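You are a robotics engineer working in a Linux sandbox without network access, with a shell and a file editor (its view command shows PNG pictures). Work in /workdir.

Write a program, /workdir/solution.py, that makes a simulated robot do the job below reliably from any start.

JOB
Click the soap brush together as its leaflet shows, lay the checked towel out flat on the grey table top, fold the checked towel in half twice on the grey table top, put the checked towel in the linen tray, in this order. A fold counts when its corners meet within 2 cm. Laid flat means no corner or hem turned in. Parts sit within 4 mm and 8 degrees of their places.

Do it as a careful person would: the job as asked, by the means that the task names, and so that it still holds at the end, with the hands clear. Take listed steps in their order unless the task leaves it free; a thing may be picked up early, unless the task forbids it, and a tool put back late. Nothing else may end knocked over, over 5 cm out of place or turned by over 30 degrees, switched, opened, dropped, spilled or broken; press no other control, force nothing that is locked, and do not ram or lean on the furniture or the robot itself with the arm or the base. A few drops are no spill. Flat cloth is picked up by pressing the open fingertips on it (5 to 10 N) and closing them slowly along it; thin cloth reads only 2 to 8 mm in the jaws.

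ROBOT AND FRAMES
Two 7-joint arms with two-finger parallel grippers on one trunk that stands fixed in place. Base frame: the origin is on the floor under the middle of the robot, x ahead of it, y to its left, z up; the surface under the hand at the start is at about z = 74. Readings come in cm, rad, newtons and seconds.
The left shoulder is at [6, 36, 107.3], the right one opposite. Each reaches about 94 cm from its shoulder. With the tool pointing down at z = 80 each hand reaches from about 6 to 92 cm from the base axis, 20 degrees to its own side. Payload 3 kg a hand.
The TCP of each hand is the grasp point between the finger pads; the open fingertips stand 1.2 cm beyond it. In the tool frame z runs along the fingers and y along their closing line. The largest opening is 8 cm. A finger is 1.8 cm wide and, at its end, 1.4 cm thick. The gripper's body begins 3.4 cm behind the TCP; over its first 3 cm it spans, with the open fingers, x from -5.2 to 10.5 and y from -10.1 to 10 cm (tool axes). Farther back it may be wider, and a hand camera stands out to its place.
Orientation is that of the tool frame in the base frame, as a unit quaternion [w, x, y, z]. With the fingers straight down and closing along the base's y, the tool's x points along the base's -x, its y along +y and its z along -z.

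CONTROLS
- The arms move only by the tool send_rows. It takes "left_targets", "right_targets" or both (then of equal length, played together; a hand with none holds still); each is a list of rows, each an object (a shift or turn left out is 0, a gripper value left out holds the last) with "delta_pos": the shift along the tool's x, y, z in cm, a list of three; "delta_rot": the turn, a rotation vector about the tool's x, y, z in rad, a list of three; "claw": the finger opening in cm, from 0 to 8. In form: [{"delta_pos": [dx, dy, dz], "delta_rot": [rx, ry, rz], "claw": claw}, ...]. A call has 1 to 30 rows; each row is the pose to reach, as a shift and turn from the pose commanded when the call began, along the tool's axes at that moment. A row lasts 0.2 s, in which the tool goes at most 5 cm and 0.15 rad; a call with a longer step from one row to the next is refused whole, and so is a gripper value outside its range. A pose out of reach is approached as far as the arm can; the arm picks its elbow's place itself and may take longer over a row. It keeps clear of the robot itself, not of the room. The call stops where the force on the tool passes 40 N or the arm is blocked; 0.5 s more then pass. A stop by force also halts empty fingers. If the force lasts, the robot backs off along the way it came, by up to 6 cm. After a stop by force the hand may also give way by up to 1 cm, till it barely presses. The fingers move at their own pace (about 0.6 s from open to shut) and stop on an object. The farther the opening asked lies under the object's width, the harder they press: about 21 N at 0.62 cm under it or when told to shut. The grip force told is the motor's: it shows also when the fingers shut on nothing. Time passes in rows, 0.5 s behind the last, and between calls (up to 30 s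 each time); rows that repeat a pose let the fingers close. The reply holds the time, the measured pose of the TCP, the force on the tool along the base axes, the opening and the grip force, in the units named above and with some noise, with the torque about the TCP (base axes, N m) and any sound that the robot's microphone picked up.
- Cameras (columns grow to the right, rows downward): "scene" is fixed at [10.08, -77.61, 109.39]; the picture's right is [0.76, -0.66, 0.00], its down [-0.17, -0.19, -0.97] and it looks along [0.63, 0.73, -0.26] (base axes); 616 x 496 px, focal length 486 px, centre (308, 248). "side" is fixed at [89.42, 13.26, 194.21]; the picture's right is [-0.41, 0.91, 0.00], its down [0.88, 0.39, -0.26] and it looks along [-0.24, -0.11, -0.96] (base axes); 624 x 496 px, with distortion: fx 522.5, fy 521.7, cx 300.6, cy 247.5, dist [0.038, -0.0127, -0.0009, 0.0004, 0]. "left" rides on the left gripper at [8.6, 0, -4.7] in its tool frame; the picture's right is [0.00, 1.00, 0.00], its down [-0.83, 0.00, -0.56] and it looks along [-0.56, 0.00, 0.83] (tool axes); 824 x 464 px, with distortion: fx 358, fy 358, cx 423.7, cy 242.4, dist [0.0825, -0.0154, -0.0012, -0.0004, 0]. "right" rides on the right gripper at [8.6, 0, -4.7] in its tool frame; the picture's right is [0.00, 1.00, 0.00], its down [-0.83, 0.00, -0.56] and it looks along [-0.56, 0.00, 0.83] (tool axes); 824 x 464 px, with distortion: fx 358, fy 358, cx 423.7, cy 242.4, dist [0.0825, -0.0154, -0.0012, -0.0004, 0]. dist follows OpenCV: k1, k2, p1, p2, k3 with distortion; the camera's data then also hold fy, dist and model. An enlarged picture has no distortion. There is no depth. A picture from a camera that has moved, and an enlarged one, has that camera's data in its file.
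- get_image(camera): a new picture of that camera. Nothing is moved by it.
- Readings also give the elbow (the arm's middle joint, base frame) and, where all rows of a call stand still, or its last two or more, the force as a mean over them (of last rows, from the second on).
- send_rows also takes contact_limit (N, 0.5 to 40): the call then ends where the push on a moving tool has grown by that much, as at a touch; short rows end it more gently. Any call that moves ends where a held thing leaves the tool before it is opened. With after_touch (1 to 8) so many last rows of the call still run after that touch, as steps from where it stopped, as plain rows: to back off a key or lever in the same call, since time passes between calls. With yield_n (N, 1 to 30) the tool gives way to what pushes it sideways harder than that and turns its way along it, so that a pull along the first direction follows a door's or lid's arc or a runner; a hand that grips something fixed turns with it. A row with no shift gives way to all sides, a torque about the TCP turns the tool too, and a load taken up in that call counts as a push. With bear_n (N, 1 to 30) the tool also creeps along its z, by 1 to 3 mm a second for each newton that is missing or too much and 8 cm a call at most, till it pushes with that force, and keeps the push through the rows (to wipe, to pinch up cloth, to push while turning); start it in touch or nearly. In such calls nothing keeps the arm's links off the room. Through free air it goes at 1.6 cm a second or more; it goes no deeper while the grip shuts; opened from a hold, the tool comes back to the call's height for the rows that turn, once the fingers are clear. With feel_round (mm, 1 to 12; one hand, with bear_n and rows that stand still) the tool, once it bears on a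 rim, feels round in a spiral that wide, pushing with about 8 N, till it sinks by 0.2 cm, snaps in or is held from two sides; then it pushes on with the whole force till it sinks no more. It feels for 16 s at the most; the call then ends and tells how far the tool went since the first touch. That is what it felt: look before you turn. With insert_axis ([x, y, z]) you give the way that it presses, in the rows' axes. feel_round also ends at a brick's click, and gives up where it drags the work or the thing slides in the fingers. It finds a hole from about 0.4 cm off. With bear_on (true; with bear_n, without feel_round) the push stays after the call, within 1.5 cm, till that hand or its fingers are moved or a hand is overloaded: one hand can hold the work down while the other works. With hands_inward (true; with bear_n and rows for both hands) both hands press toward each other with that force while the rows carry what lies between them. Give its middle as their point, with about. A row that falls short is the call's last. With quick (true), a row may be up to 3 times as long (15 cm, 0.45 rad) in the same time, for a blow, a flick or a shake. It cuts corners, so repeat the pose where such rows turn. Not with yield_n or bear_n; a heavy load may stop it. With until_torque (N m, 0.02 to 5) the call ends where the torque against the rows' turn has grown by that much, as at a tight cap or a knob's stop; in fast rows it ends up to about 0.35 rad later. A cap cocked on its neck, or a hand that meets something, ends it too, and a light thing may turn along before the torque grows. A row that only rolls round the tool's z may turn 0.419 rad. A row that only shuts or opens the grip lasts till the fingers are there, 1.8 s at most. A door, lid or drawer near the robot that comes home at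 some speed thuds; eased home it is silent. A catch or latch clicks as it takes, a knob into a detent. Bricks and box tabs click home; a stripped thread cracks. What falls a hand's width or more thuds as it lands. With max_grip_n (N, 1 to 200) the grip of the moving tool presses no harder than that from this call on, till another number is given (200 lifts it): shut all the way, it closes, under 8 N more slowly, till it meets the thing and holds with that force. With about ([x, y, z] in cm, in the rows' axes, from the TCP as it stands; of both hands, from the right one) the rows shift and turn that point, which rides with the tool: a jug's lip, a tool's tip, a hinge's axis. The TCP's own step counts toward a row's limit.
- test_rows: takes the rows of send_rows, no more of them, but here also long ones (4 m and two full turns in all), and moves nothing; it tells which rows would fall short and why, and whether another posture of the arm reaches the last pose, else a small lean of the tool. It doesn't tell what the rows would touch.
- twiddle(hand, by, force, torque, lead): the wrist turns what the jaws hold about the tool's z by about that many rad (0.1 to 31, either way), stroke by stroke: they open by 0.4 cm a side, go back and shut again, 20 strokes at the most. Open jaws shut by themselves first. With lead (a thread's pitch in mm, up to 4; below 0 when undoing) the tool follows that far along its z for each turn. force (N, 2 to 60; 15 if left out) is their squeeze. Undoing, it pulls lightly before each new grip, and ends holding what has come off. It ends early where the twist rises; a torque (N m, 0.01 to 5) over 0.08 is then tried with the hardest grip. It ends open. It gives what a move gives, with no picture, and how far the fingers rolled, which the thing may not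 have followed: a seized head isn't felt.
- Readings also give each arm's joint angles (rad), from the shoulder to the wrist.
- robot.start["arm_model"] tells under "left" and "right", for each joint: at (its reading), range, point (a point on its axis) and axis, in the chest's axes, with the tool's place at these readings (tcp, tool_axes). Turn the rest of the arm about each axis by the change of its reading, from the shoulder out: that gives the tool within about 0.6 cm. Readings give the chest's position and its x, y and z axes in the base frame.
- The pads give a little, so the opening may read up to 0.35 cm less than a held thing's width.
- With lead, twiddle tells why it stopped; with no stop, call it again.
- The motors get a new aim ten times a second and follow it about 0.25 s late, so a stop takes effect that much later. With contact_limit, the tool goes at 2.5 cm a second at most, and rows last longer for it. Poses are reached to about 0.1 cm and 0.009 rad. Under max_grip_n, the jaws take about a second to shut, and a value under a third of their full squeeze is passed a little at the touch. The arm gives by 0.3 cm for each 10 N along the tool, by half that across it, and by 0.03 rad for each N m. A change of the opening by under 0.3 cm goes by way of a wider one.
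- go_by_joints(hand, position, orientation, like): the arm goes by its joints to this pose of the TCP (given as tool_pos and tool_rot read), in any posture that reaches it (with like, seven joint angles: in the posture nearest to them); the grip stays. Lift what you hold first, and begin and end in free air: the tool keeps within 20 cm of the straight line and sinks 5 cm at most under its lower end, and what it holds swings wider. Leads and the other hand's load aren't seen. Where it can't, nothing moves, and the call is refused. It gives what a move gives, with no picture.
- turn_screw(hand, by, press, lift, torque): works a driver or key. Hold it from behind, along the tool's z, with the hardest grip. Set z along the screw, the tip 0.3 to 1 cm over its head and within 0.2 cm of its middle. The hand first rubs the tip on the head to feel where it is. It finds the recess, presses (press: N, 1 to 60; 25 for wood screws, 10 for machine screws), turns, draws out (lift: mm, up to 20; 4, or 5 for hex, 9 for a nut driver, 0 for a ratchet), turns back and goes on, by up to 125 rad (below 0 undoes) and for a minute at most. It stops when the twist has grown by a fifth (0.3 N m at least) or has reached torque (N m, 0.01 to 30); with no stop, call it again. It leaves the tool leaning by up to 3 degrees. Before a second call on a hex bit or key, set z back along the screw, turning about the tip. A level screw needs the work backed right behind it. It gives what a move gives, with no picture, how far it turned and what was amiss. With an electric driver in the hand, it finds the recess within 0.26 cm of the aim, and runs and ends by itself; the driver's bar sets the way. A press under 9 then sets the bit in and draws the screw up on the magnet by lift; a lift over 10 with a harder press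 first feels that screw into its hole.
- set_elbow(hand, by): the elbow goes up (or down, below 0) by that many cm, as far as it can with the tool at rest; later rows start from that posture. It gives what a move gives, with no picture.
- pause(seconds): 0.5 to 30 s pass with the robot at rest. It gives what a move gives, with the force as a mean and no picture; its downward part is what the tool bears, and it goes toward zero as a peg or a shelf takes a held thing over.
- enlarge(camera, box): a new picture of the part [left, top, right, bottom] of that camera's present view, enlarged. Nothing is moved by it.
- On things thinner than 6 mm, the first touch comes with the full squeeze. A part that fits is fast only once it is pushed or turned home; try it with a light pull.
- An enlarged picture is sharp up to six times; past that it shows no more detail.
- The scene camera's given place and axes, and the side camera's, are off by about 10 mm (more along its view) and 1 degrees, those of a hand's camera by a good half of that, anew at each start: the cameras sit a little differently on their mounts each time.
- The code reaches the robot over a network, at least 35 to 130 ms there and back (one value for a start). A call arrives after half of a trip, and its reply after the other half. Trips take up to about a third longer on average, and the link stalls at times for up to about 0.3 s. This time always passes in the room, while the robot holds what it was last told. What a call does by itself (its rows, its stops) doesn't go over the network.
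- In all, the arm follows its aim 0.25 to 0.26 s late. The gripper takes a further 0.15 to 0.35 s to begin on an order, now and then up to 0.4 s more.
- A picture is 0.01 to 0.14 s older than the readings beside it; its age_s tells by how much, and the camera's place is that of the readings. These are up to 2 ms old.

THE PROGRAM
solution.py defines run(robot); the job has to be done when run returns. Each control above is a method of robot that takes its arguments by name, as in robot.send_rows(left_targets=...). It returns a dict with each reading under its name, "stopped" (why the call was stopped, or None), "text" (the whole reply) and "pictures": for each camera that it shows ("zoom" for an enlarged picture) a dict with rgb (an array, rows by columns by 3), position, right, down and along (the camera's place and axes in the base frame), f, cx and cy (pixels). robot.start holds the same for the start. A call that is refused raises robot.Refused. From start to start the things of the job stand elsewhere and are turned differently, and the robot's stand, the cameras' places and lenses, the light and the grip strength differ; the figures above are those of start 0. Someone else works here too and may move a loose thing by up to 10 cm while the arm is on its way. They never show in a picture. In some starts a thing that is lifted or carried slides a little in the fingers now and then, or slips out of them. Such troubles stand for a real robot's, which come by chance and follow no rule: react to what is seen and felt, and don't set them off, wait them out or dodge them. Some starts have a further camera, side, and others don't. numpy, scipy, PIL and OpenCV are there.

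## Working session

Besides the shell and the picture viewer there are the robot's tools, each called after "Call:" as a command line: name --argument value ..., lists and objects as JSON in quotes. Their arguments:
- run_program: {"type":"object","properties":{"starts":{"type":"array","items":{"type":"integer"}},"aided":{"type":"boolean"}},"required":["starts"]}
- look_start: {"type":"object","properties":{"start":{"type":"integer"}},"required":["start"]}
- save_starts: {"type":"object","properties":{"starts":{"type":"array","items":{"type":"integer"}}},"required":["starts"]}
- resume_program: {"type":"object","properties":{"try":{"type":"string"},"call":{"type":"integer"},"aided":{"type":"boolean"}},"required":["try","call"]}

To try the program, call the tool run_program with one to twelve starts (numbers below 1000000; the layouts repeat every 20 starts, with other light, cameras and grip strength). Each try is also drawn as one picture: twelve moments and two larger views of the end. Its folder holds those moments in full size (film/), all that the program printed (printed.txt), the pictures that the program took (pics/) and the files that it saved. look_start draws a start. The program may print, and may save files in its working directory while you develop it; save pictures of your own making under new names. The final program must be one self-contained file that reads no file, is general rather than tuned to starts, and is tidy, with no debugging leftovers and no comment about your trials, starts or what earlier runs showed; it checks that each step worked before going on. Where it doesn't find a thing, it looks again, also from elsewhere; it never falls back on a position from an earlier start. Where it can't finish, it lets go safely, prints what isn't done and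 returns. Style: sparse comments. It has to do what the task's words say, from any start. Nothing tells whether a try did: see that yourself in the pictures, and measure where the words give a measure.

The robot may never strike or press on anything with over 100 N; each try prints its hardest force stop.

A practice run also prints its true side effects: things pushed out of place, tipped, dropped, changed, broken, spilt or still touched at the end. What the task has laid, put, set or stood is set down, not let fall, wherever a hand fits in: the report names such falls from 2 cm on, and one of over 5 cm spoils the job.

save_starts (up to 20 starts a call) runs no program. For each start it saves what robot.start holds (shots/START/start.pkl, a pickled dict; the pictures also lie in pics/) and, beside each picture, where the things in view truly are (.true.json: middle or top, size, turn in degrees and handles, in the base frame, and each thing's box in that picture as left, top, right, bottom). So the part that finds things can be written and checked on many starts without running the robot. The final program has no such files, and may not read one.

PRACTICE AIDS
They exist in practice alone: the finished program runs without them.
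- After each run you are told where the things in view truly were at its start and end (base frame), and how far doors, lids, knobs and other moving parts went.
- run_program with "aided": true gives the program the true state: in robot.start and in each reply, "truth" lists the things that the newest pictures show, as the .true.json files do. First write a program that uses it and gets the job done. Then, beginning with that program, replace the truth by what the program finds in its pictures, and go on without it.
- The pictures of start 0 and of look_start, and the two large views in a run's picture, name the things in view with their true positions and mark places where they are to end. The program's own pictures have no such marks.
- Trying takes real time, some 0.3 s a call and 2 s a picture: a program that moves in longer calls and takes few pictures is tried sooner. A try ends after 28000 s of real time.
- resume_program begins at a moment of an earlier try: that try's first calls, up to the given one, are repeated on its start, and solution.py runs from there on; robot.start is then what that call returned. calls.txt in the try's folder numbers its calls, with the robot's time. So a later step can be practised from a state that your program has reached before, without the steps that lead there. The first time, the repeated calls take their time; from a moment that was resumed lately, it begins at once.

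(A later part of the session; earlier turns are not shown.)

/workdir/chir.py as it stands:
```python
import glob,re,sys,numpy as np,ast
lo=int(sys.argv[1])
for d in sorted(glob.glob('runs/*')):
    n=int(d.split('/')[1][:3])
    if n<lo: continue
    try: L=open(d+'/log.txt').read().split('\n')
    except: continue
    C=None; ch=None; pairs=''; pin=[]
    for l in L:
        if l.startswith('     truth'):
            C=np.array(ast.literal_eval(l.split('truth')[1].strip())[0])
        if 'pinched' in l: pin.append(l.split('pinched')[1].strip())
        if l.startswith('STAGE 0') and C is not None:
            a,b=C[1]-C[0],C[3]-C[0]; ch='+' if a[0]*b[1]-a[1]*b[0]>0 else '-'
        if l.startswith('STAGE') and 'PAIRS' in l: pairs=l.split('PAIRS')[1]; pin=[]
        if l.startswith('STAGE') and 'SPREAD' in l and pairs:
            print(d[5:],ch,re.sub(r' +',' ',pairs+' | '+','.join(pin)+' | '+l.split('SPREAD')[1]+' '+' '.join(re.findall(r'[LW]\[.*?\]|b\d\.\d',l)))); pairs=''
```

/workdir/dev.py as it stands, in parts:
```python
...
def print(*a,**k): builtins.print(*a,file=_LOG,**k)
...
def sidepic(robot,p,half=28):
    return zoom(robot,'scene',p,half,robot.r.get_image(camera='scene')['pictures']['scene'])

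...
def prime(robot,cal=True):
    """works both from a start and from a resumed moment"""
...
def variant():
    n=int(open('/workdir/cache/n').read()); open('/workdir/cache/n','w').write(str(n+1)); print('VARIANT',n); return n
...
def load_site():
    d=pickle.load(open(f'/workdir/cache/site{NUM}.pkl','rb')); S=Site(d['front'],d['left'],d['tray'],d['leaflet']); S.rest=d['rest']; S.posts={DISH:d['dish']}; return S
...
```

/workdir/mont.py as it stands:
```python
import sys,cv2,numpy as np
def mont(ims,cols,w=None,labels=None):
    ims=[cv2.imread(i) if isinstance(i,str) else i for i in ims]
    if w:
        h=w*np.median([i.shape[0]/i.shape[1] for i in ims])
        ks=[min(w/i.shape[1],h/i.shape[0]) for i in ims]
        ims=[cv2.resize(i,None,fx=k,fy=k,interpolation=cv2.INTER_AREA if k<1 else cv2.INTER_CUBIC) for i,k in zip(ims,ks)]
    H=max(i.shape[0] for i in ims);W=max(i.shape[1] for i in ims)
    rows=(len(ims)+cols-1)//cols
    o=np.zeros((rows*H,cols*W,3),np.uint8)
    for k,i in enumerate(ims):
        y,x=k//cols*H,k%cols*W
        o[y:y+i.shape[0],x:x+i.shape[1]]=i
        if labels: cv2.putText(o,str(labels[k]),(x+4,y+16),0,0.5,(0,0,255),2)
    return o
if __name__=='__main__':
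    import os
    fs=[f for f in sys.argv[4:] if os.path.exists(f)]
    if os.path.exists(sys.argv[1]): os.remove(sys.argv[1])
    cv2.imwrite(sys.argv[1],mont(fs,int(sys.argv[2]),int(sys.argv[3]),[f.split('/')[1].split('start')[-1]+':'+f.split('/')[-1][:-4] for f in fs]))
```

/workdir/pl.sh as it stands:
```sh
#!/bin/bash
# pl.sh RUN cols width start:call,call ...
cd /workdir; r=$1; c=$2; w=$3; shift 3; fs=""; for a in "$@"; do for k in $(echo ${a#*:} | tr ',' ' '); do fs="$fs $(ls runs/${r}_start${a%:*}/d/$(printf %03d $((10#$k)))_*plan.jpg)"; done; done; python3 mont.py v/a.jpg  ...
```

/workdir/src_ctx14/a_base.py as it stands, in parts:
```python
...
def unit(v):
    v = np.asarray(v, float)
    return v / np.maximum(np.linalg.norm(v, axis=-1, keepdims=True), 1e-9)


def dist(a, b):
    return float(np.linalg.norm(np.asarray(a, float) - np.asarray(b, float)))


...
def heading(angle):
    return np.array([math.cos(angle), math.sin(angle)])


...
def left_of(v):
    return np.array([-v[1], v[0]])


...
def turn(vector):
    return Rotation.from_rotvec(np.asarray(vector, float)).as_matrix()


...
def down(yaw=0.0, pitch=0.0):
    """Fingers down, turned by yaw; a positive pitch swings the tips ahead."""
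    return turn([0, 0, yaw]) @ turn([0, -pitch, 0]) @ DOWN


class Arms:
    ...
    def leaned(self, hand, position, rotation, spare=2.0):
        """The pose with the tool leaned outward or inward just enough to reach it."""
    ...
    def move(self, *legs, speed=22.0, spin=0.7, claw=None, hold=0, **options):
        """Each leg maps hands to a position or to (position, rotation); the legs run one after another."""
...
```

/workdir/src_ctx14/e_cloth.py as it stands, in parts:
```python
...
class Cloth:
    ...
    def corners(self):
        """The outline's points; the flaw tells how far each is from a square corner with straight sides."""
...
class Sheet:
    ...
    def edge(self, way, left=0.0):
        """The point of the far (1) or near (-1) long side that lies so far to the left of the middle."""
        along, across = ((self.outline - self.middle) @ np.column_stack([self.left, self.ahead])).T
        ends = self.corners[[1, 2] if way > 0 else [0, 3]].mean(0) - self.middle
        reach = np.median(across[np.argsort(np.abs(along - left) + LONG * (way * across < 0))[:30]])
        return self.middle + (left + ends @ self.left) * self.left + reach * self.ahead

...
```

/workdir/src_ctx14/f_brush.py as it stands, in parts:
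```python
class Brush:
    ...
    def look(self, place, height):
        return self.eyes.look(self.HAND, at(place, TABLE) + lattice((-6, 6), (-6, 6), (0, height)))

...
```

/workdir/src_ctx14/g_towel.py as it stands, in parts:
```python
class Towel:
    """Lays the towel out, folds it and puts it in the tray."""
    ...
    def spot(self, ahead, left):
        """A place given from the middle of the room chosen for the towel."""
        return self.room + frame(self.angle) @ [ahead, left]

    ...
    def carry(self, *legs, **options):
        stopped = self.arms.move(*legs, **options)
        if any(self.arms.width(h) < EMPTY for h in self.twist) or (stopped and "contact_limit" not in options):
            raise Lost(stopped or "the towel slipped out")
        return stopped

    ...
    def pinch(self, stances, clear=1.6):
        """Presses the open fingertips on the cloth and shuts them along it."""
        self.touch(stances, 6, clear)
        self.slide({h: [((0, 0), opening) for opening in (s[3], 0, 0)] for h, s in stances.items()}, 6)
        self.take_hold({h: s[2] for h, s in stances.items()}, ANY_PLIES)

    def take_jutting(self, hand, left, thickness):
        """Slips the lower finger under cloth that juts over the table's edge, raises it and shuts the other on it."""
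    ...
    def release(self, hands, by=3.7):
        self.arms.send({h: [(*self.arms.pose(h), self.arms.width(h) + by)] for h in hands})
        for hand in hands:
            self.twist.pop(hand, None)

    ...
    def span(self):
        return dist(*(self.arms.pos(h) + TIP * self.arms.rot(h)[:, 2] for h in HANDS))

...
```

```bash
cd /workdir && for s in 123 124 125 127 128; do echo $s $(grep -h "> OFF" runs/164_start$s/log.txt); done; grep -h "> V" runs/166_start123/log.txt
cat > exp4.py <<'EOF'
def fold2(R,T,strip,off=-1.4,depth=2.0,opening=4.5,side=0.0,yaw=0.0,pics=False,again=False):
    A=T.arms; self=T
    C=np.array(TR['checked towel']['own_corners']); left=[0,1] if C[0,1]>C[2,1] else [3,2]; right=[3-k for k in left]
    o=int(C[1,2]+C[2,2]>C[0,2]+C[3,2]); order=[left[o],left[1-o],right[1-o],right[o]]
    def show(tag):
        C=own(R)[order]; m=C.mean(0)
        print('   >',tag,'x',(C-m)[:,0].round(1),'y',(C-m)[:,1].round(1),'z',(C-m)[:,2].round(1),round(max(dist(a,b) for a in C for b in C),1))
        if pics: sidepic(R,(A.pos('left')+A.pos('right'))/2-[0,0,min(10,A.pos('left')[2]-76)],17)
    def pair(middle,height,share,slant=TILT):
        poses,swing={},-share*math.pi/2
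        for hand,tilt,yw in (("left",slant,-math.pi/2),("right",0.3,math.pi+yaw)):
            point=at(middle-SIDE[hand]*span/2*heading(swing),TABLE+height)
            rotation=turn(swing*UP)@turn([0,-SIDE[hand]*tilt,0])@down(yw)
            rotation=A.leaned(hand,point+TIP*UP,rotation,1.5)[1]
            poses[hand]=point-TIP*rotation[:,2],rotation
        return poses
    width,rotation=dist(strip.edge(1),strip.edge(-1)),turn([0,0.3,0])@down(math.pi+yaw)
    strip=self.jut(strip,width)
    crease,ahead=strip.edge(1),left_of(unit(strip.corners[2]-strip.corners[1]))
    brink=crease-ahead*(crease[0]-self.site.brink)/ahead[0]
    position=at(crease-depth*ahead+[0,side],TABLE+0.3)-TIP*rotation[:,2]
    self.arms.go("right",(position+[4,-18,14],rotation))
    self.take_jutting("left",brink[1]+off,TWO_PLIES)
    self.pinch({"right":(position,rotation,0,opening)},clear=2.5); show('pinched')
    taken=(brink+crease)/2; span=T.span()-0.8; brink=np.array([T.site.brink,max(taken[1],-3)])
    T.carry(pair(taken+[1,0],7,0),pair(taken,26,0),speed=13,hold=3); show('up')
    T.carry(*(pair(taken+k*(brink-[7,0]-taken),26,k) for k in (0.25,0.5,0.75,1)),hold=3); show('hang')
    path=(-7,9,TILT),(7,8.5,1.1),(22,8.5,1.1),(24.5,1.5,0.4)
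    T.carry(*(pair(brink+[run,0],height,1,slant) for run,height,slant in path[:2]),speed=13); show('half')
    T.carry(*(pair(brink+[run,0],height,1,slant) for run,height,slant in path[2:]),speed=13); show('laid')
    T.release(HANDS)
    A.move(*({h:A.pos(h)+[0,out*SIDE[h],up] for h in HANDS} for out,up in ((3,0.5),(8,12))),speed=12)
EOF
cat > solution.py <<'EOF'
for _g in('dev','exp2','exp4'): exec(open(f'/workdir/{_g}.py').read())
@guarded
def run(robot):
    R,A,E=prime(robot); T=Towel(A,E,load_site()); SHOW.clear()
    v=[dict(off=1.4,pics=True),dict(depth=3.6),dict(depth=1.0,opening=3.2),dict(side=-1.4)][variant()]; print('   >',v)
    c,h=look(T,'s',T.spot(-8,0)); fold2(R,T,h,**v); look(T,'b')
EOF
echo 0 > cache/n
```

```text
123 > OFF -1.4
124 > OFF -1.4
125 > OFF -1.4
127 > OFF -1.4
128 > OFF -1.4 > OFF -1.4
   > V 0.8 1.1 8.5 13 x [ 1.  -0.9  0.1 -0.2] y [ 0.4 -1.2  0.5  0.3] 2.5
   > V 0.8 0.4 5 13 x [ 1.4 -0.5 -0.2 -0.5] y [ 0.9 -0.5 -0.1 -0.4] 2.4
   > V 0 1.1 8.5 13 x [ 1.  -0.8  0.2 -0.2] y [ 0.5 -1.   0.4  0.2] 2.3
   > V 0 0.4 2.5 13 x [ 1.6 -0.4 -0.4 -0.9] y [ 1.3 -0.1 -0.4 -0.9] 3.3
   > V 0 0.9 14 13 x [ 0.5 -1.4  0.8  0.2] y [-0.2 -1.6  1.1  0.9] 3.5
   > V 0 0.66 4.5 24 x [ 1.4 -0.5 -0.3 -0.7] y [ 1.1 -0.4 -0.1 -0.4] 2.6
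   > V -0.5 0.66 4.5 13 x [ 1.3 -0.5 -0.3 -0.5] y [ 1.  -0.4 -0.2 -0.5] 2.3
```

Call:
resume_program --try "164_start123" --call 194 --aided true

```text
start 123: the program ran to its end; ended at 418 s after 50 calls; force stops 0; side effects: none; picture: runs/167_start123/film.png
truly, at the start (base frame, cm): brush dish middle [68.2, 29.2, 75.0], turned 172.0 degrees; bristle head middle [59.7, 41.7, 76.1], turned -32.0 degrees; brush seal middle [71.5, 46.1, 74.9], turned -111.0 degrees; soap chamber middle [47.5, 40.1, 76.2], turned -72.0 degrees; push top middle [52.9, 49.6, 74.9], turned -116.0 degrees; checked towel middle [66.0, 1.4, 76.1], its own corners [[64.8, 13.4, 74.1], [71.3, 5.0, 74.1], [73.6, 4.1, 74.1], [61.0, -8.5, 74.1]], 20% lying open; grey table top top [72.7, 5.2, 74.0], turned -90.0 degrees; linen tray top [66.1, -27.4, 74.6], turned -89.0 degrees; linen tray middle [66.1, -27.4, 75.4], turned -89.0 degrees; ring rest middle [71.5, 46.1, 74.3], turned -111.0 degrees
truly, at the end (base frame, cm): brush dish middle [60.6, 48.0, 75.0], turned 177.0 degrees; bristle head middle [60.7, 48.0, 76.9], turned -33.0 degrees; brush seal middle [60.8, 48.0, 77.9], turned -102.0 degrees; soap chamber middle [60.7, 48.0, 80.4], turned -73.0 degrees; push top middle [60.7, 48.0, 82.9], turned -117.0 degrees; checked towel middle [56.7, 11.5, 74.5], its own corners [[44.1, 18.2, 74.1], [43.6, 17.8, 74.1], [51.1, 24.0, 74.3], [48.8, 22.8, 74.1]], 29% lying open; grey table top top [72.7, 5.2, 74.0], turned -90.0 degrees; linen tray top [66.1, -27.4, 74.6], turned -89.0 degrees; ring rest middle [71.5, 46.1, 74.3], turned -111.0 degrees
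```

```bash
cd /workdir; grep -h "^   >\|STAGE\|Error" runs/167*/log.txt; ls runs/167*/d | tr '\n' ' '; cat shots.sh last.sh
```

```text
   > {'off': 1.4, 'pics': True}
STAGE s @006 mid[-9. -0.] L[47.5 47.2] W[16.8 17.2] r0.8 b0.3 a0.516 open 0.5 PAIRS L23 [-0.2 -0.1] [-0.3 -0.1]
   > JUT 1.6
   > pinched l 0.25
   > pinched r 0.44
   > pinched x [-0.1  0.2  0.1 -0.1] y [ 22.7  22.9 -22.8 -22.9] z [ 0.  -0.1 -0.1  0.1] 45.8
   > up x [-2.2 -1.1  1.7  1.7] y [ 0.8 -0.  -0.2 -0.5] z [ 2.9  0.8 -1.9 -1.8] 6.3
   > hang x [ 1.2  0.2 -0.6 -0.8] y [ 2.1  1.1 -1.6 -1.7] z [ 2.7  0.8 -1.8 -1.7] 6.2
   > half x [ 0.2 -0.3  0.2 -0. ] y [ 3.7  2.2 -2.7 -3.3] z [ 3.9  1.7 -2.8 -2.9] 9.8
   > laid x [ 4.2  1.9 -2.8 -3.2] y [ 3.3  2.1 -2.6 -3. ] z [ 0.2 -0.  -0.  -0. ] 9.7
STAGE b @044  open 0.29 SPREAD 9.7 x[-2.8 -3.3  4.2  1.9] y[-2.5 -2.9  3.3  2.1]
002_prime_left.json 002_prime_left.png 003_prime_right.json 003_prime_right.png 006_find_right.json 006_find_right.png 006_find_right_plan.jpg 006_find_right_plan.npz 013_find_right.json 013_find_right.png 013_find_right_plan.jpg 013_find_right_plan.npz 025_rep_scene.json 025_rep_scene.png 026_sidepic_scene.json 026_sidepic_scene.png 028_rep_scene.json 028_rep_scene.png 029_sidepic_scene.json 029_sidepic_scene.png 031_rep_scene.json 031_rep_scene.png 032_sidepic_scene.json 032_sidepic_scene.png 034_rep_scene.json 034_rep_scene.png 035_sidepic_scene.json 035_sidepic_scene.png 037_rep_scene.json 037_rep_scene.png 038_sidepic_scene.json 038_sidepic_scene.png 044_find_right.json 044_find_right.png 044_find_right_plan.jpg 044_find_right_plan.npz 045_DEBUG_STAGE_right.json 045_DEBUG_STAGE_right.png #!/bin/bash
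cd /workdir; fs=""; for d in $(ls -d runs/* | tail -$1); do echo "== $d"; grep -E "^STAGE [^s]|   > |Error|Lost|reach|passed its|other arm|line [0-9]|VARIANT" $d/log.txt | cut -c1-200 | sed 's/   > //' | tr -s ' ' | tr '\n' ';'; echo; fs="$fs $(python3 -c "
import json,glob
print(*[f for f in sorted(glob.glob('$d/d/*.png'))[3:] if ('scene' in f and json.load(open(f[:-4]+'.json'))['f']>700) or 'left.png' in f],sorted(glob.glob('$d/d/*plan.jpg'))[-1])")"; done; python3 mont.py v/a.jpg ${2:-5} ${3:-380} $fs; date
#!/bin/bash
# last.sh N cols w : brief logs + pictures of the last N tries
cd /workdir; fs=""; for d in $(ls -d runs/* | tail -$1); do echo "== $d"; grep -E "^STAGE|^RES|   > |Error|Lost|Missed|Failed|reach|passed its|other arm|line [0-9]|VARIANT" $d/log.txt | cut -c1-230; fs="$fs $(ls $d/d/*sidepic*.png $d/d/*plan.jpg 2>/dev/null | sort | tail -${P:-99})"; done; python3 mont.py v/a.jpg ${2:-4} ${3:-400} $fs; date
```

```bash
cd /workdir && d=runs/167_start123/d; python3 mont.py v/a.jpg 3 560 $d/026*.png $d/029*.png $d/032*.png $d/035*.png $d/038*.png $d/044*plan.jpg
```

```text
(no output)
```

View /workdir/v/a.jpg

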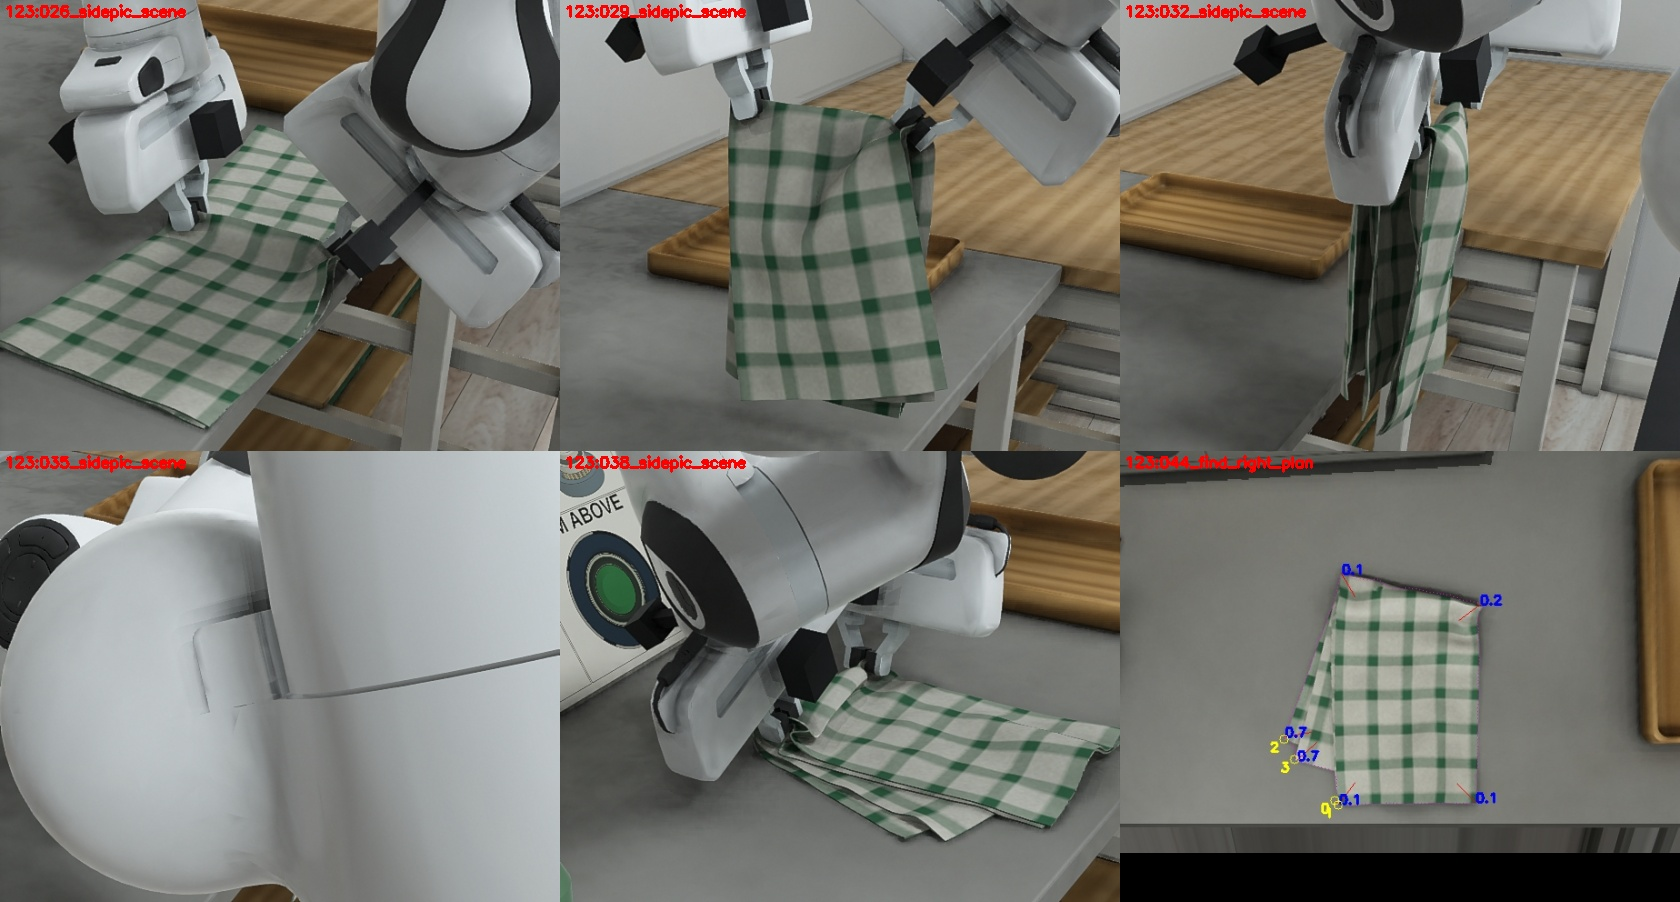

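```bash
cd /workdir && cat > gp.py <<'EOF'
import json,sys,numpy as np
from scipy.spatial.transform import Rotation as Ro
for f in sys.argv[1:]:
    d=json.load(open(f)); C=np.array([t for t in d['truth'] if t['name']=='checked towel'][0]['own_corners']); L=d['last']; o=[]
    for h in('left','right'):
        w,x,y,z=L[h+'_tool_rot']; R=Ro.from_quat([x,y,z,w]).as_matrix(); o.append((np.array(L[h+'_tool_pos'])+1.2*R[:,2]).round(1))
    print(f[-30:],C.tolist(),C.mean(0).round(1),*o)
EOF
python3 gp.py runs/167_start123/d/0{13_find_right,25_rep_scene,28_rep_scene,31_rep_scene}.json; python3 mont.py v/a.jpg 2 800 runs/167_start123/d/029*.png runs/167_start123/d/026*.png
```

```text
start123/d/013_find_right.json [[40.4, -12.8, 74.1], [40.1, -12.9, 74.3], [40.2, 34.5, 74.2], [40.4, 34.7, 74.1]] [40.3 10.9 74.2] [ 57.3  41.9 110.4] [ 50.4  11.  112.9]
_start123/d/025_rep_scene.json [[41.4, -11.9, 74.1], [41.2, -12.0, 74.3], [41.2, 33.6, 74.2], [41.5, 33.8, 74.1]] [41.3 10.9 74.2] [41.2 12.2 76.1] [53.9 10.6 74.9]
_start123/d/028_rep_scene.json [[41.3, 10.6, 77.2], [41.3, 10.3, 77.3], [37.4, 11.6, 82.0], [38.5, 10.8, 79.9]] [39.6 10.8 79.1] [ 42.6  10.6 100. ] [ 54.6  10.6 100. ]
_start123/d/031_rep_scene.json [[32.9, 18.3, 77.3], [32.7, 18.2, 77.4], [34.8, 22.0, 81.8], [33.8, 21.0, 79.9]] [33.6 19.9 79.1] [ 33.8  16.8 100. ] [ 33.8   4.6 100. ]
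```

View /workdir/v/a.jpg

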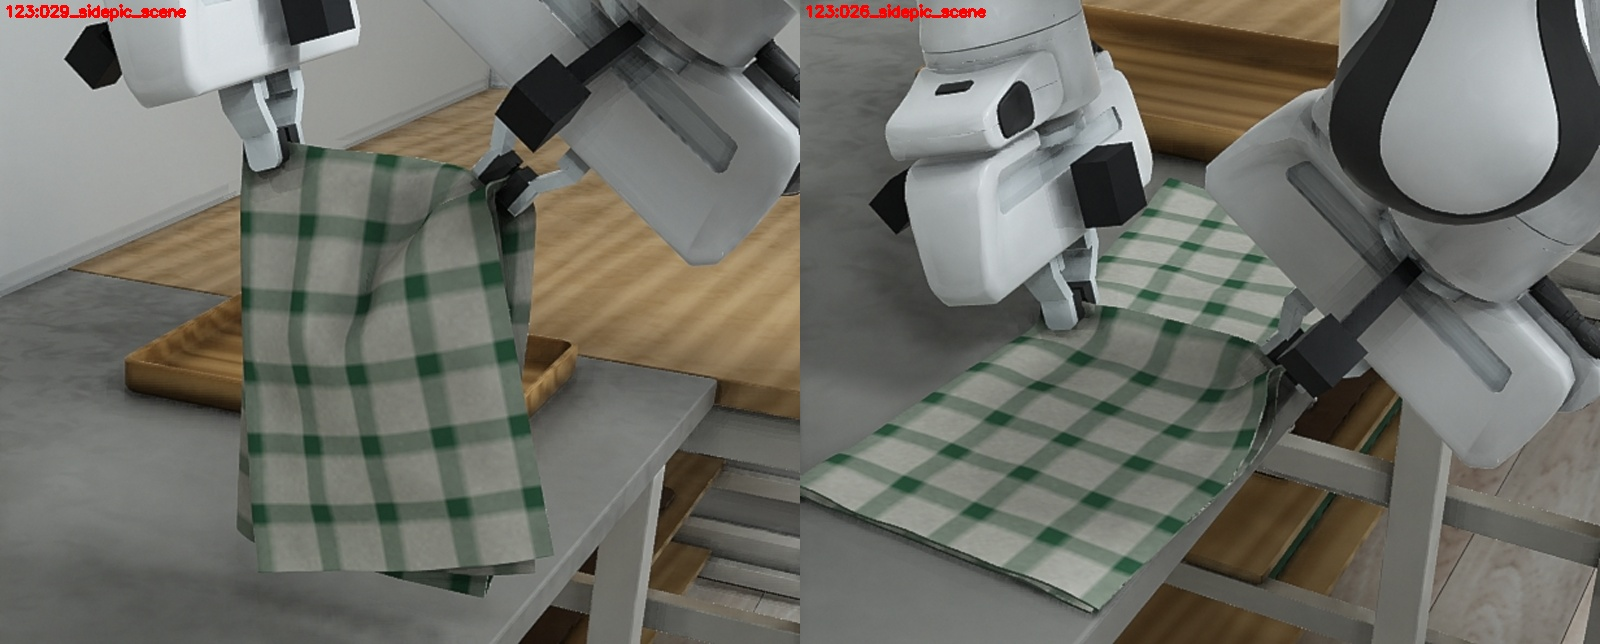

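```bash
cd /workdir && python3 - <<'EOF'
s=open('exp4.py').read()
s=s.replace("pics=False,again=False):","pics=False,probe=()):").replace("def pair(middle,height,share,slant=TILT):","def pair(middle,height,share,slant=TILT,roll=0.0,slope=0.0,ease=0.0):")
s=s.replace("point=at(middle-SIDE[hand]*span/2*heading(swing),TABLE+height)","point=at(middle-SIDE[hand]*(span-ease)/2*math.cos(slope)*heading(swing),TABLE+height+SIDE[hand]*span/2*math.sin(slope))")
s=s.replace('("left",slant,-math.pi/2)','("left",slant,-math.pi/2+roll)')
s=s.replace("    T.carry(*(pair(taken+k*(brink","""    if probe:
        far=np.array([58,0.]); T.carry(*(pair(taken+k*(far-taken),28,k) for k in (0.25,0.5,0.75,1)),hold=3); show('turned')
        for p in probe: T.carry(pair(far,28,1,*p),hold=4); show(p)
        return
    T.carry(*(pair(taken+k*(brink""")
open('exp4.py','w').write(s)
EOF
cat > solution.py <<'EOF'
for _g in('dev','exp2','exp4'): exec(open(f'/workdir/{_g}.py').read())
@guarded
def run(robot):
    R,A,E=prime(robot); T=Towel(A,E,load_site()); SHOW.clear()
    c,h=look(T,'s',T.spot(-8,0)); fold2(R,T,h,probe=[(0.66,0,0,3),(0.66,0,0,0),(1.1,),(1.5,),(1.5,0,0.3),(1.1,),(0.66,),(0.66,1.5),(0.66,0),(0.66,-1.2),(1.3,-1.2),(0.4,-1.2),(1.3,1.5),(0.4,1.5)])
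EOF
```

```text
(no output)
```

Call:
resume_program --try "164_start123" --call 194 --aided true

```text
start 123: the program ran to its end; ended at 430 s after 57 calls; force stops 0; side effects: check towel is still touched; picture: runs/168_start123/film.png
truly, at the start (base frame, cm): brush dish middle [68.2, 29.2, 75.0], turned 172.0 degrees; bristle head middle [59.7, 41.7, 76.1], turned -32.0 degrees; brush seal middle [71.5, 46.1, 74.9], turned -111.0 degrees; soap chamber middle [47.5, 40.1, 76.2], turned -72.0 degrees; push top middle [52.9, 49.6, 74.9], turned -116.0 degrees; checked towel middle [66.0, 1.4, 76.1], its own corners [[64.8, 13.4, 74.1], [71.3, 5.0, 74.1], [73.6, 4.1, 74.1], [61.0, -8.5, 74.1]], 20% lying open; grey table top top [72.7, 5.2, 74.0], turned -90.0 degrees; linen tray top [66.1, -27.4, 74.6], turned -89.0 degrees; linen tray middle [66.1, -27.4, 75.4], turned -89.0 degrees; ring rest middle [71.5, 46.1, 74.3], turned -111.0 degrees
truly, at the end (base frame, cm): brush dish middle [60.6, 48.0, 75.0], turned 177.0 degrees; bristle head middle [60.7, 48.0, 76.9], turned -33.0 degrees; brush seal middle [60.8, 48.0, 77.9], turned -102.0 degrees; soap chamber middle [60.7, 48.0, 80.4], turned -73.0 degrees; push top middle [60.7, 48.0, 82.9], turned -117.0 degrees; checked towel middle [57.3, 0.8, 91.9], its own corners [[59.8, 11.0, 85.4], [59.2, 10.9, 85.8], [58.9, 8.4, 79.6], [57.2, 6.7, 78.3]], 7% lying open; grey table top top [72.7, 5.2, 74.0], turned -90.0 degrees; linen tray top [66.1, -27.4, 74.6], turned -89.0 degrees; linen tray middle [66.1, -27.4, 75.4], turned -89.0 degrees; soap brush leaflet middle [92.1, 22.7, 87.3], turned -87.0 degrees
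```

```bash
cd /workdir; grep -h "^   >\|STAGE\|Error\|Lost" runs/168*/log.txt
```

```text
STAGE s @006 mid[-9. -0.] L[47.5 47.2] W[16.8 17.2] r0.8 b0.3 a0.516 open 0.5 PAIRS L23 [-0.2 -0.1] [-0.3 -0.1]
   > JUT 1.6
   > pinched l 0.28
   > pinched r 0.43
   > pinched x [-0.2  0.   0.2 -0. ] y [ 22.7  22.9 -22.7 -22.8] z [ 0.  -0.1 -0.1  0.1] 45.7
   > up x [ 0.1  2.5 -1.4 -1.2] y [ 1.9 -0.9 -0.1 -0.8] z [-0.5 -2.4  1.4  1.6] 5.4
   > turned x [ 0.9 -0.9  0.3 -0.2] y [ 0.  -2.2  1.2  0.9] z [-0.6 -2.5  1.4  1.6] 5.3
   > (0.66, 0, 0, 3) x [ 0.2 -1.   0.8  0.1] y [ 0.4 -1.6  0.7  0.4] z [-0.7 -2.8  1.6  1.8] 5.3
   > (0.66, 0, 0, 0) x [ 1.2 -1.   0.2 -0.3] y [ 0.  -2.1  1.2  0.9] z [-0.5 -2.4  1.4  1.6] 5.2
   > (1.1,) x [ 0.9 -1.   0.2 -0.2] y [ 0.  -2.   1.1  0.9] z [-0.5 -2.3  1.2  1.6] 4.9
   > (1.5,) x [ 0.5 -0.9  0.6 -0.2] y [ 0.1 -1.9  1.2  0.6] z [-0.6 -2.2  1.4  1.4] 5.0
   > (1.5, 0, 0.3) x [ 0.2 -0.9  0.9 -0.3] y [ 0.5 -1.   0.7 -0.2] z [-0.6 -2.5  1.7  1.3] 4.9
   > (1.1,) x [ 0.9 -0.8  0.2 -0.2] y [ 0.1 -2.1  1.1  1. ] z [-0.5 -2.3  1.2  1.5] 4.9
   > (0.66,) x [ 0.3 -0.7  0.5 -0. ] y [-0.1 -1.9  1.2  0.9] z [-0.5 -2.4  1.4  1.6] 5.0
   > (0.66, 1.5) x [ 0.1 -1.5  1.1  0.2] y [-1.3 -2.7  2.3  1.7] z [-2.8 -4.   3.2  3.5] 9.1
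   > (0.66, 0) x [ 0.3 -0.6  0.5 -0.1] y [-0.2 -1.9  1.3  0.9] z [-0.7 -2.4  1.4  1.5] 5.1
   > (0.66, -1.2) x [ 0.2  0.5  0.1 -0.6] y [-0.7 -1.3  1.2  0.8] z [ 0.8 -1.6  0.9 -0.1] 3.6
   > (1.3, -1.2) x [ 0.   0.3  0.2 -0.5] y [-0.9 -0.5  0.9  0.3] z [ 1.  -1.   1.  -1.2] 2.6
   > (0.4, -1.2) x [-0.1 -0.1  0.2  0. ] y [-0.2 -1.7  1.1  0.8] z [ 0.8 -1.7  0.6  0.4] 3.6
   > (1.3, 1.5) x [ 1.7 -1.9  0.5 -0.1] y [-3.5 -3.9  3.9  3.4] z [-3.7 -4.2  3.8  4. ] 11.5
   > (0.4, 1.5) x [ 0.1 -1.6  1.   0.4] y [-0.8 -2.6  1.8  1.7] z [-2.7 -4.   3.1  3.5] 8.8
```

```bash
cd /workdir && for r in 145 146 159 160 161 162 165; do echo "$r: $(grep -h '^   >' runs/${r}_*/log.txt | sed 's/   > //' | tr -s ' ' | tr '\n' ';' | cut -c1-420)"; done; python3 chir.py 100 | head -24 | cut -c1-150; f1=$(grep -h "STAGE 0" runs/164_start123/log.txt | head -1 | sed 's/.*@\([0-9]*\).*/\1/'); f2=$(grep -h "STAGE 0" runs/164_start124/log.txt | head -1| sed 's/.*@\([0-9]*\).*/\1/'); ./pl.sh 164 2 700 123:$f1 124:$f2
```

```text
145: JUT 2.1;jut 14.82 -0.09 [47.4 47.3];pinched l 0.29;pinched r 0.48;along [ 1.2 0.9 -1. -1. ] across [ 1. 0.7 -0.6 -1. ] z [0.1 0.1 0.7 0.1] max 3.0;pinched r 0.51;along [ 1.3 1.1 -1.2 -1.1] across [ 1. 1.1 -1. -1.2] z [0.9 0.7 1.4 0.7] max 3.3;
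146: JUT 1.5;jut 15.46 -0.16 [47.4 47.3];pinched l 0.27;pinched r 0.48;along [ 0.3 0.1 0.1 -0.5] across [ 0.4 -0. 0.2 -0.6] z [0.2 0.1 1. 0.3] max 1.3;pinched r 0.43;along [ 0.5 0.4 -0.2 -0.5] across [ 0.4 0.5 -0.2 -0.6] z [0.9 0.7 1.7 0.8] max 1.4;
159: JUT 1.6;jut 1.47 0.09;OFF -0.3;pinched l 0.28;pinched r 0.43;along [-0.1 0.2 -0.8 0.9] across [-0. -1.3 1.8 -0.3] z [6.2 6.6 5.8 5.4] max 3.4;along [ 0.9 -0.2 -0.1 -0.7] across [ 0.8 0.2 -0.1 -0.9] z [8.2 9.7 5. 4.9] max 4.9;along [ 0.4 2. -0.9 -1.3] across [ 0.9 1. -0.6 -1.3] z [0.1 0.2 0.1 0.2] max 4.0;
160: JUT 1.6;jut 1.55 0.21;OFF 0;pinched l 0.29;pinched r 0.43;along [ 0.5 -1.7 0.7 0.5] across [-0.4 -0.4 1.3 -0.4] z [6. 6.2 6.6 5.6] max 3.0;along [-1.2 -1.4 1.7 1. ] across [-1. -1.8 1.9 0.8] z [0.1 0.2 0.1 0.2] max 4.8;
161: JUT 1.6;jut 1.49 0.23;OFF -1.2;pinched l 0.27;pinched r 0.41;along [ 0.3 -1.9 1.3 0.4] across [ 1.2 0.9 -0.4 -1.7] z [8. 8.1 5.1 4.5] max 5.0;along [-0.3 -0.5 0.6 0.1] across [ 0.1 -0.5 0.5 -0.2] z [0.3 0.5 0.1 0.2] max 1.5;
162: JUT 1.6;jut 1.3 -0.06;OFF -1.2;pinched l 0.28;pinched r 0.47;along [-0.1 0.3 -1.2 0.9] across [-1.3 -1.2 2. 0.6] z [5.2 6.1 8.3 7.7] max 4.7;along [-0.1 1.5 -0.8 -0.7] across [-0.1 0.7 -0.2 -0.5] z [0.1 0.4 0.8 0.1] max 2.5;
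165: JUT 1.6;jut 1.41 0.03;OFF -1.4;pinched l 0.3;pinched r 0.48;along [-0.5 1. -0.3 -0.1] across [-1. 0.2 0.5 0.2] z [0.1 0.3 0.8 0.1] max 1.9;along [-0.6 1. -0.4 -0.2] across [-1. 0.2 0.5 0.3] z [0.1 0.3 0.8 0.1] max 2.0;
102_start80 -  [-0.2 0.4] [-0.3 -0.2] | | 3.9 [ 1.9 0.7 -1.7 -1. ] L[25.7 25.2] W[16.8 17. ] b0.9
102_start80 -  [-0.1 0.4] [-0.3 0.1] | | 1.0 [ 0.1 -0.1 -0. 0.1] L[24. 24.] W[17. 16.9] b0.4
102_start81 -  [0.2 0.2] [-0.1 0.1] | | 5.0 [-0.7 -1.1 -0.9 2.7] L[25.6 25.3] W[18.2 17.1] b3.4
102_start84 -  [0.2 0. ] [-0.4 -0.1] | | 1.1 [-0.3 -0.4 0.4 0.3] L[24.2 23.8] W[17.1 16.9] b1.3
102_start84 +  [-0.1 0. ] [0. 0.7] | | 1.5 [ 0.5 0. -0.6 0. ] L[24.1 24.1] W[16.7 17.2] b0.6
102_start84 +  [0.4 0.8] [0.1 1. ] | | 2.3 [ 1. -0.6 -1. 0.7] L[24.5 24.9] W[16.6 16.8] b0.9
102_start85 +  [0.1 0.4] [-0.2 3.4] | | 4.2 [ 0.4 -1.5 -1.5 2.5] L[24.4 25. ] W[16.6 16.8] b0.9
102_start85 -  [0.4 0. ] [-1.1 -2.1] | | 3.8 [-0.6 -0.7 -0. 1.4] L[23.8 23.6] W[16.9 17.1] b0.8
102_start85 -  [ 0.5 -0.2] [-1. -2.6] | | 4.8 [-0.1 -0.4 2.6 -2.2] L[25.8 24.5] W[17. 16.9] b1.8
102_start87 -  [-0.6 3.2] [-0.1 0.2] | | 3.7 [ 2.6 -1.1 -1. -0.5] L[25.1 25.3] W[17.1 16.8] b1.3
102_start87 +  [-0.2 3.9] [-0.5 2.3] | | 3.7 [ 0.1 -1.2 1.6 -0.5] L[25.1 24.6] W[17. 16.8] b1.4
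102_start93 -  [-0.2 0.8] [-0.3 0.3] | | 6.2 [-2.2 -0.3 1.5 1. ] L[25.4 25.7] W[15.9 16.9] b2.6
102_start93 -  [ 0.1 -0.6] [ 0.4 -0.9] | | 4.0 [ 1.2 1.2 -1.6 -0.9] L[25.2 25.3] W[16.3 16.8] b0.7
102_start93 -  [-0.2 0.8] [-0.3 0.6] | | 3.6 [ 2. 0.5 -1.5 -1.1] L[25.7 25.3] W[16.8 16.9] b0.7
102_start95 -  [ 0.2 -0.5] [ 0.3 -0.7] | | 3.8 [-1.6 -1.1 2. 0.7] L[25.5 25.1] W[16.8 16.7] b0.7
102_start95 -  [ 0.7 -0.5] [ 0.3 -0.7] | | 4.2 [-1.6 -1.1 2. 0.8] L[25.5 25. ] W[16.9 16.8] b1.0
102_start95 -  [0.3 0.1] [ 0.3 -0.3] | | 1.2 [-0.1 0.1 0.1 -0. ] L[23.9 23.9] W[16.8 16.7] b0.5
102_start97 +  [0. 0.3] [0.3 1.2] | | 5.0 [-1.3 -0.4 3. -1.3] L[26.1 25.4] W[16.6 16.7] b2.1
102_start97 +  [1.3 2. ] [0.3 0.6] | | 5.0 [-1.2 -1.3 3.3 -0.8] L[26.2 25.6] W[16.6 16.7] b2.0
102_start98 -  [0.1 0.5] [ 0. -0.1] | | 0.9 [ 0. -0.2 0.1 0.1] L[24. 23.7] W[17.4 17. ] b0.7
102_start98 -  [0.1 0.1] [ 0.2 -0.2] | | 1.6 [ 0.2 0.1 0.1 -0.3] L[24.2 24. ] W[16.8 16.8] b0.5
109_start79 None  [-0.2 -0.3] [-0.3 -0.1] | l 0.53 | 1.3 [ 0.4 0.1 -0.3 -0.1] L[23.7 23.5] W[16.8 16.7] b0.3
110_start79 None  [-0.2 -0.3] [-0.3 -0.1] | l 0.51 | 1.3 [ 0.4 0.1 -0.3 -0.1] L[23.7 23.5] W[16.8 16.7] b0.2
111_start79 None  [-0.2 -0.3] [-0.3 -0.1] | l 0.5 | 1.2 [ 0.4 0. -0.3 -0.1] L[23.6 23.5] W[16.8 16.7] b0.2
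```

View /workdir/v/a.jpg

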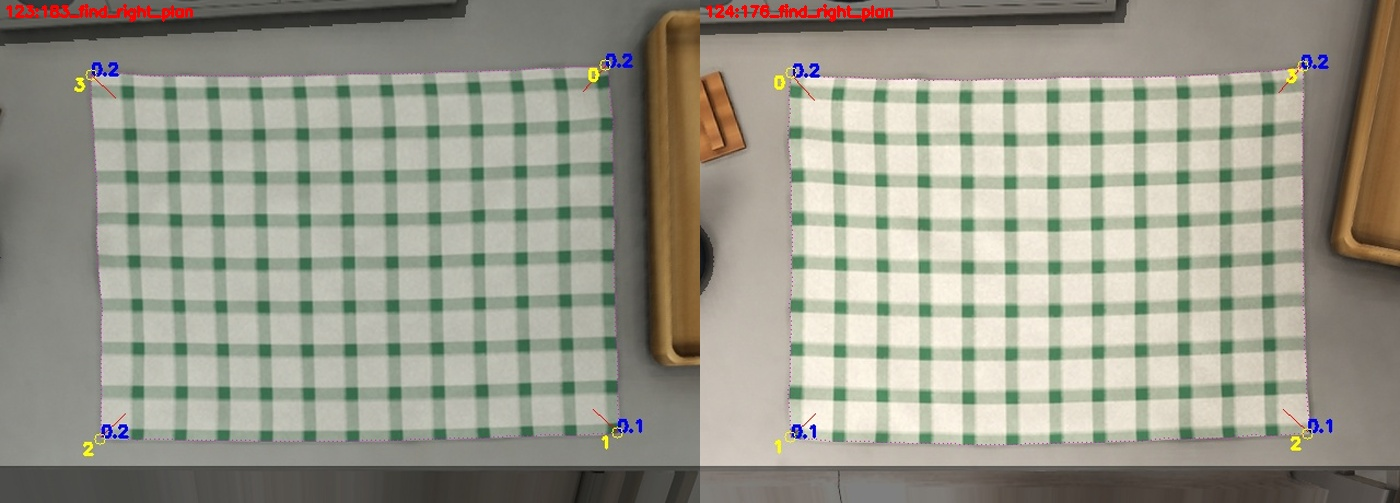

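```bash
cd /workdir && sed -i "s/        if pics: sidepic(R,(A.pos.*/        if tag in('up','hang'): sidepic(R,A.pos('left')-[0,0,3],8)/" exp4.py && cat > solution.py <<'EOF'
for _g in('dev','exp2','exp4'): exec(open(f'/workdir/{_g}.py').read())
@guarded
def run(robot):
    R,A,E=prime(robot); T=Towel(A,E,load_site()); SHOW.clear()
    j,v=[(2.7,dict(off=-1.4)),(1.6,dict(off=-0.4)),(1.6,dict(depth=1.1,opening=3.2))][variant()]; print('   >',v); DEBUG['juts']=[j]
    c,h=look(T,'s',T.spot(-8,0)); fold2(R,T,h,**v); look(T,'b')
EOF
echo 0 > cache/n
```

```text
(no output)
```

Call:
resume_program --try "164_start123" --call 194 --aided true

```text
start 123: the program ran to its end; ended at 415 s after 44 calls; force stops 0; side effects: none; picture: runs/169_start123/film.png
truly, at the start (base frame, cm): brush dish middle [68.2, 29.2, 75.0], turned 172.0 degrees; bristle head middle [59.7, 41.7, 76.1], turned -32.0 degrees; brush seal middle [71.5, 46.1, 74.9], turned -111.0 degrees; soap chamber middle [47.5, 40.1, 76.2], turned -72.0 degrees; push top middle [52.9, 49.6, 74.9], turned -116.0 degrees; checked towel middle [66.0, 1.4, 76.1], its own corners [[64.8, 13.4, 74.1], [71.3, 5.0, 74.1], [73.6, 4.1, 74.1], [61.0, -8.5, 74.1]], 20% lying open; grey table top top [72.7, 5.2, 74.0], turned -90.0 degrees; linen tray top [66.1, -27.4, 74.6], turned -89.0 degrees; linen tray middle [66.1, -27.4, 75.4], turned -89.0 degrees; ring rest middle [71.5, 46.1, 74.3], turned -111.0 degrees
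truly, at the end (base frame, cm): brush dish middle [60.6, 48.0, 75.0], turned 177.0 degrees; bristle head middle [60.7, 48.0, 76.9], turned -33.0 degrees; brush seal middle [60.8, 48.0, 77.9], turned -102.0 degrees; soap chamber middle [60.7, 48.0, 80.4], turned -73.0 degrees; push top middle [60.7, 48.0, 82.9], turned -117.0 degrees; checked towel middle [57.2, 13.0, 74.4], its own corners [[46.3, 21.9, 74.1], [45.9, 21.7, 74.2], [47.1, 21.4, 74.1], [45.3, 19.5, 74.1]], 26% lying open; grey table top top [72.7, 5.2, 74.0], turned -90.0 degrees; linen tray top [66.1, -27.4, 74.6], turned -89.0 degrees; ring rest middle [71.5, 46.1, 74.3], turned -111.0 degrees
```

Call:
resume_program --try "164_start123" --call 194 --aided true

```text
start 123: the program ran to its end; ended at 414 s after 44 calls; force stops 0; side effects: none; picture: runs/170_start123/film.png
truly, at the start (base frame, cm): brush dish middle [68.2, 29.2, 75.0], turned 172.0 degrees; bristle head middle [59.7, 41.7, 76.1], turned -32.0 degrees; brush seal middle [71.5, 46.1, 74.9], turned -111.0 degrees; soap chamber middle [47.5, 40.1, 76.2], turned -72.0 degrees; push top middle [52.9, 49.6, 74.9], turned -116.0 degrees; checked towel middle [66.0, 1.4, 76.1], its own corners [[64.8, 13.4, 74.1], [71.3, 5.0, 74.1], [73.6, 4.1, 74.1], [61.0, -8.5, 74.1]], 20% lying open; grey table top top [72.7, 5.2, 74.0], turned -90.0 degrees; linen tray top [66.1, -27.4, 74.6], turned -89.0 degrees; linen tray middle [66.1, -27.4, 75.4], turned -89.0 degrees; ring rest middle [71.5, 46.1, 74.3], turned -111.0 degrees
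truly, at the end (base frame, cm): brush dish middle [60.6, 48.0, 75.0], turned 177.0 degrees; bristle head middle [60.7, 48.0, 76.9], turned -33.0 degrees; brush seal middle [60.8, 48.0, 77.9], turned -102.0 degrees; soap chamber middle [60.7, 48.0, 80.4], turned -73.0 degrees; push top middle [60.7, 48.0, 82.9], turned -117.0 degrees; checked towel middle [56.7, 11.7, 74.5], its own corners [[45.8, 20.4, 74.1], [44.8, 19.3, 74.1], [48.9, 22.5, 74.3], [46.8, 21.1, 74.1]], 26% lying open; grey table top top [72.7, 5.2, 74.0], turned -90.0 degrees; linen tray top [66.1, -27.4, 74.6], turned -89.0 degrees; ring rest middle [71.5, 46.1, 74.3], turned -111.0 degrees
```

```bash
cd /workdir; grep -h "^   >\|STAGE b\|Error\|Lost" runs/169*/log.txt runs/170*/log.txt | tr -s ' '; python3 mont.py v/a.jpg 3 520 $(for r in 169 170; do ls runs/${r}_*/d/*sidepic*.png; ls runs/${r}_*/d/*plan.jpg | tail -1; done)
```

```text
 > {'off': -1.4}
 > JUT 2.7
 > pinched l 0.26
 > pinched r 0.48
 > pinched x [-0.3 0. 0.3 0. ] y [ 22.4 22.6 -22.5 -22.6] z [-0.1 -0.1 0. 0.2] 45.2
 > up x [ 0.1 2.2 -1.3 -0.9] y [ 0.7 -1.1 0.4 -0.1] z [-0.7 -2.7 1.6 1.6] 5.7
 > hang x [ 0.3 -1.1 0.7 0. ] y [-0. -2.1 1.4 0.9] z [-0.8 -2.7 1.8 1.7] 6.0
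 > half x [ 0.1 -0.1 0.1 -0.1] y [ 0.4 -1.6 0.6 0.4] z [ 0.7 -1.2 0.2 0.2] 2.8
 > laid x [ 1. -1. 0.2 -0.2] y [ 0.2 -1.5 0.8 0.6] z [-0. -0. -0. 0.1] 2.6
STAGE b @041 mid[-4. 2.] L[24.2 24.1] W[17.2 16.8] r0.4 b0.5 a0.266 open 0.26 SPREAD 2.6 x[ 0.2 -0.2 1. -0.8] y[ 0.8 0.6 0.3 -1.6]
 > {'off': -0.4}
 > JUT 1.6
 > pinched l 0.28
 > pinched r 0.46
 > pinched x [-0.1 0.1 0.1 -0.1] y [ 22.7 22.8 -22.7 -22.8] z [ 0. -0.1 -0.1 0.1] 45.6
 > up x [-0.6 1.1 -0.2 -0.3] y [ 2.6 2.2 -2.3 -2.4] z [ 0.8 -0.8 -0.1 0.2] 5.0
 > hang x [ 3.7 3.5 -3.6 -3.6] y [ 0.5 -1.2 0.3 0.2] z [ 0.4 -1.2 0.5 0.3] 7.5
 > half x [-0.4 0. 0.2 0.2] y [ 1.8 0.2 -0.5 -1.6] z [ 2. 0.1 -0.7 -1.4] 4.8
 > laid x [ 2.4 0.2 -0.9 -1.8] y [ 1.7 0.3 -0.4 -1.5] z [ 0.2 -0. -0. -0. ] 5.2
STAGE b @041 mid[-4. 1.] L[23.8 24.7] W[18.5 16.6] r1.4 b2.2 a0.270 open 0.26 SPREAD 5.2 x[-0.8 -1.8 2.3 0.2] y[-0.4 -1.5 1.7 0.3]
```

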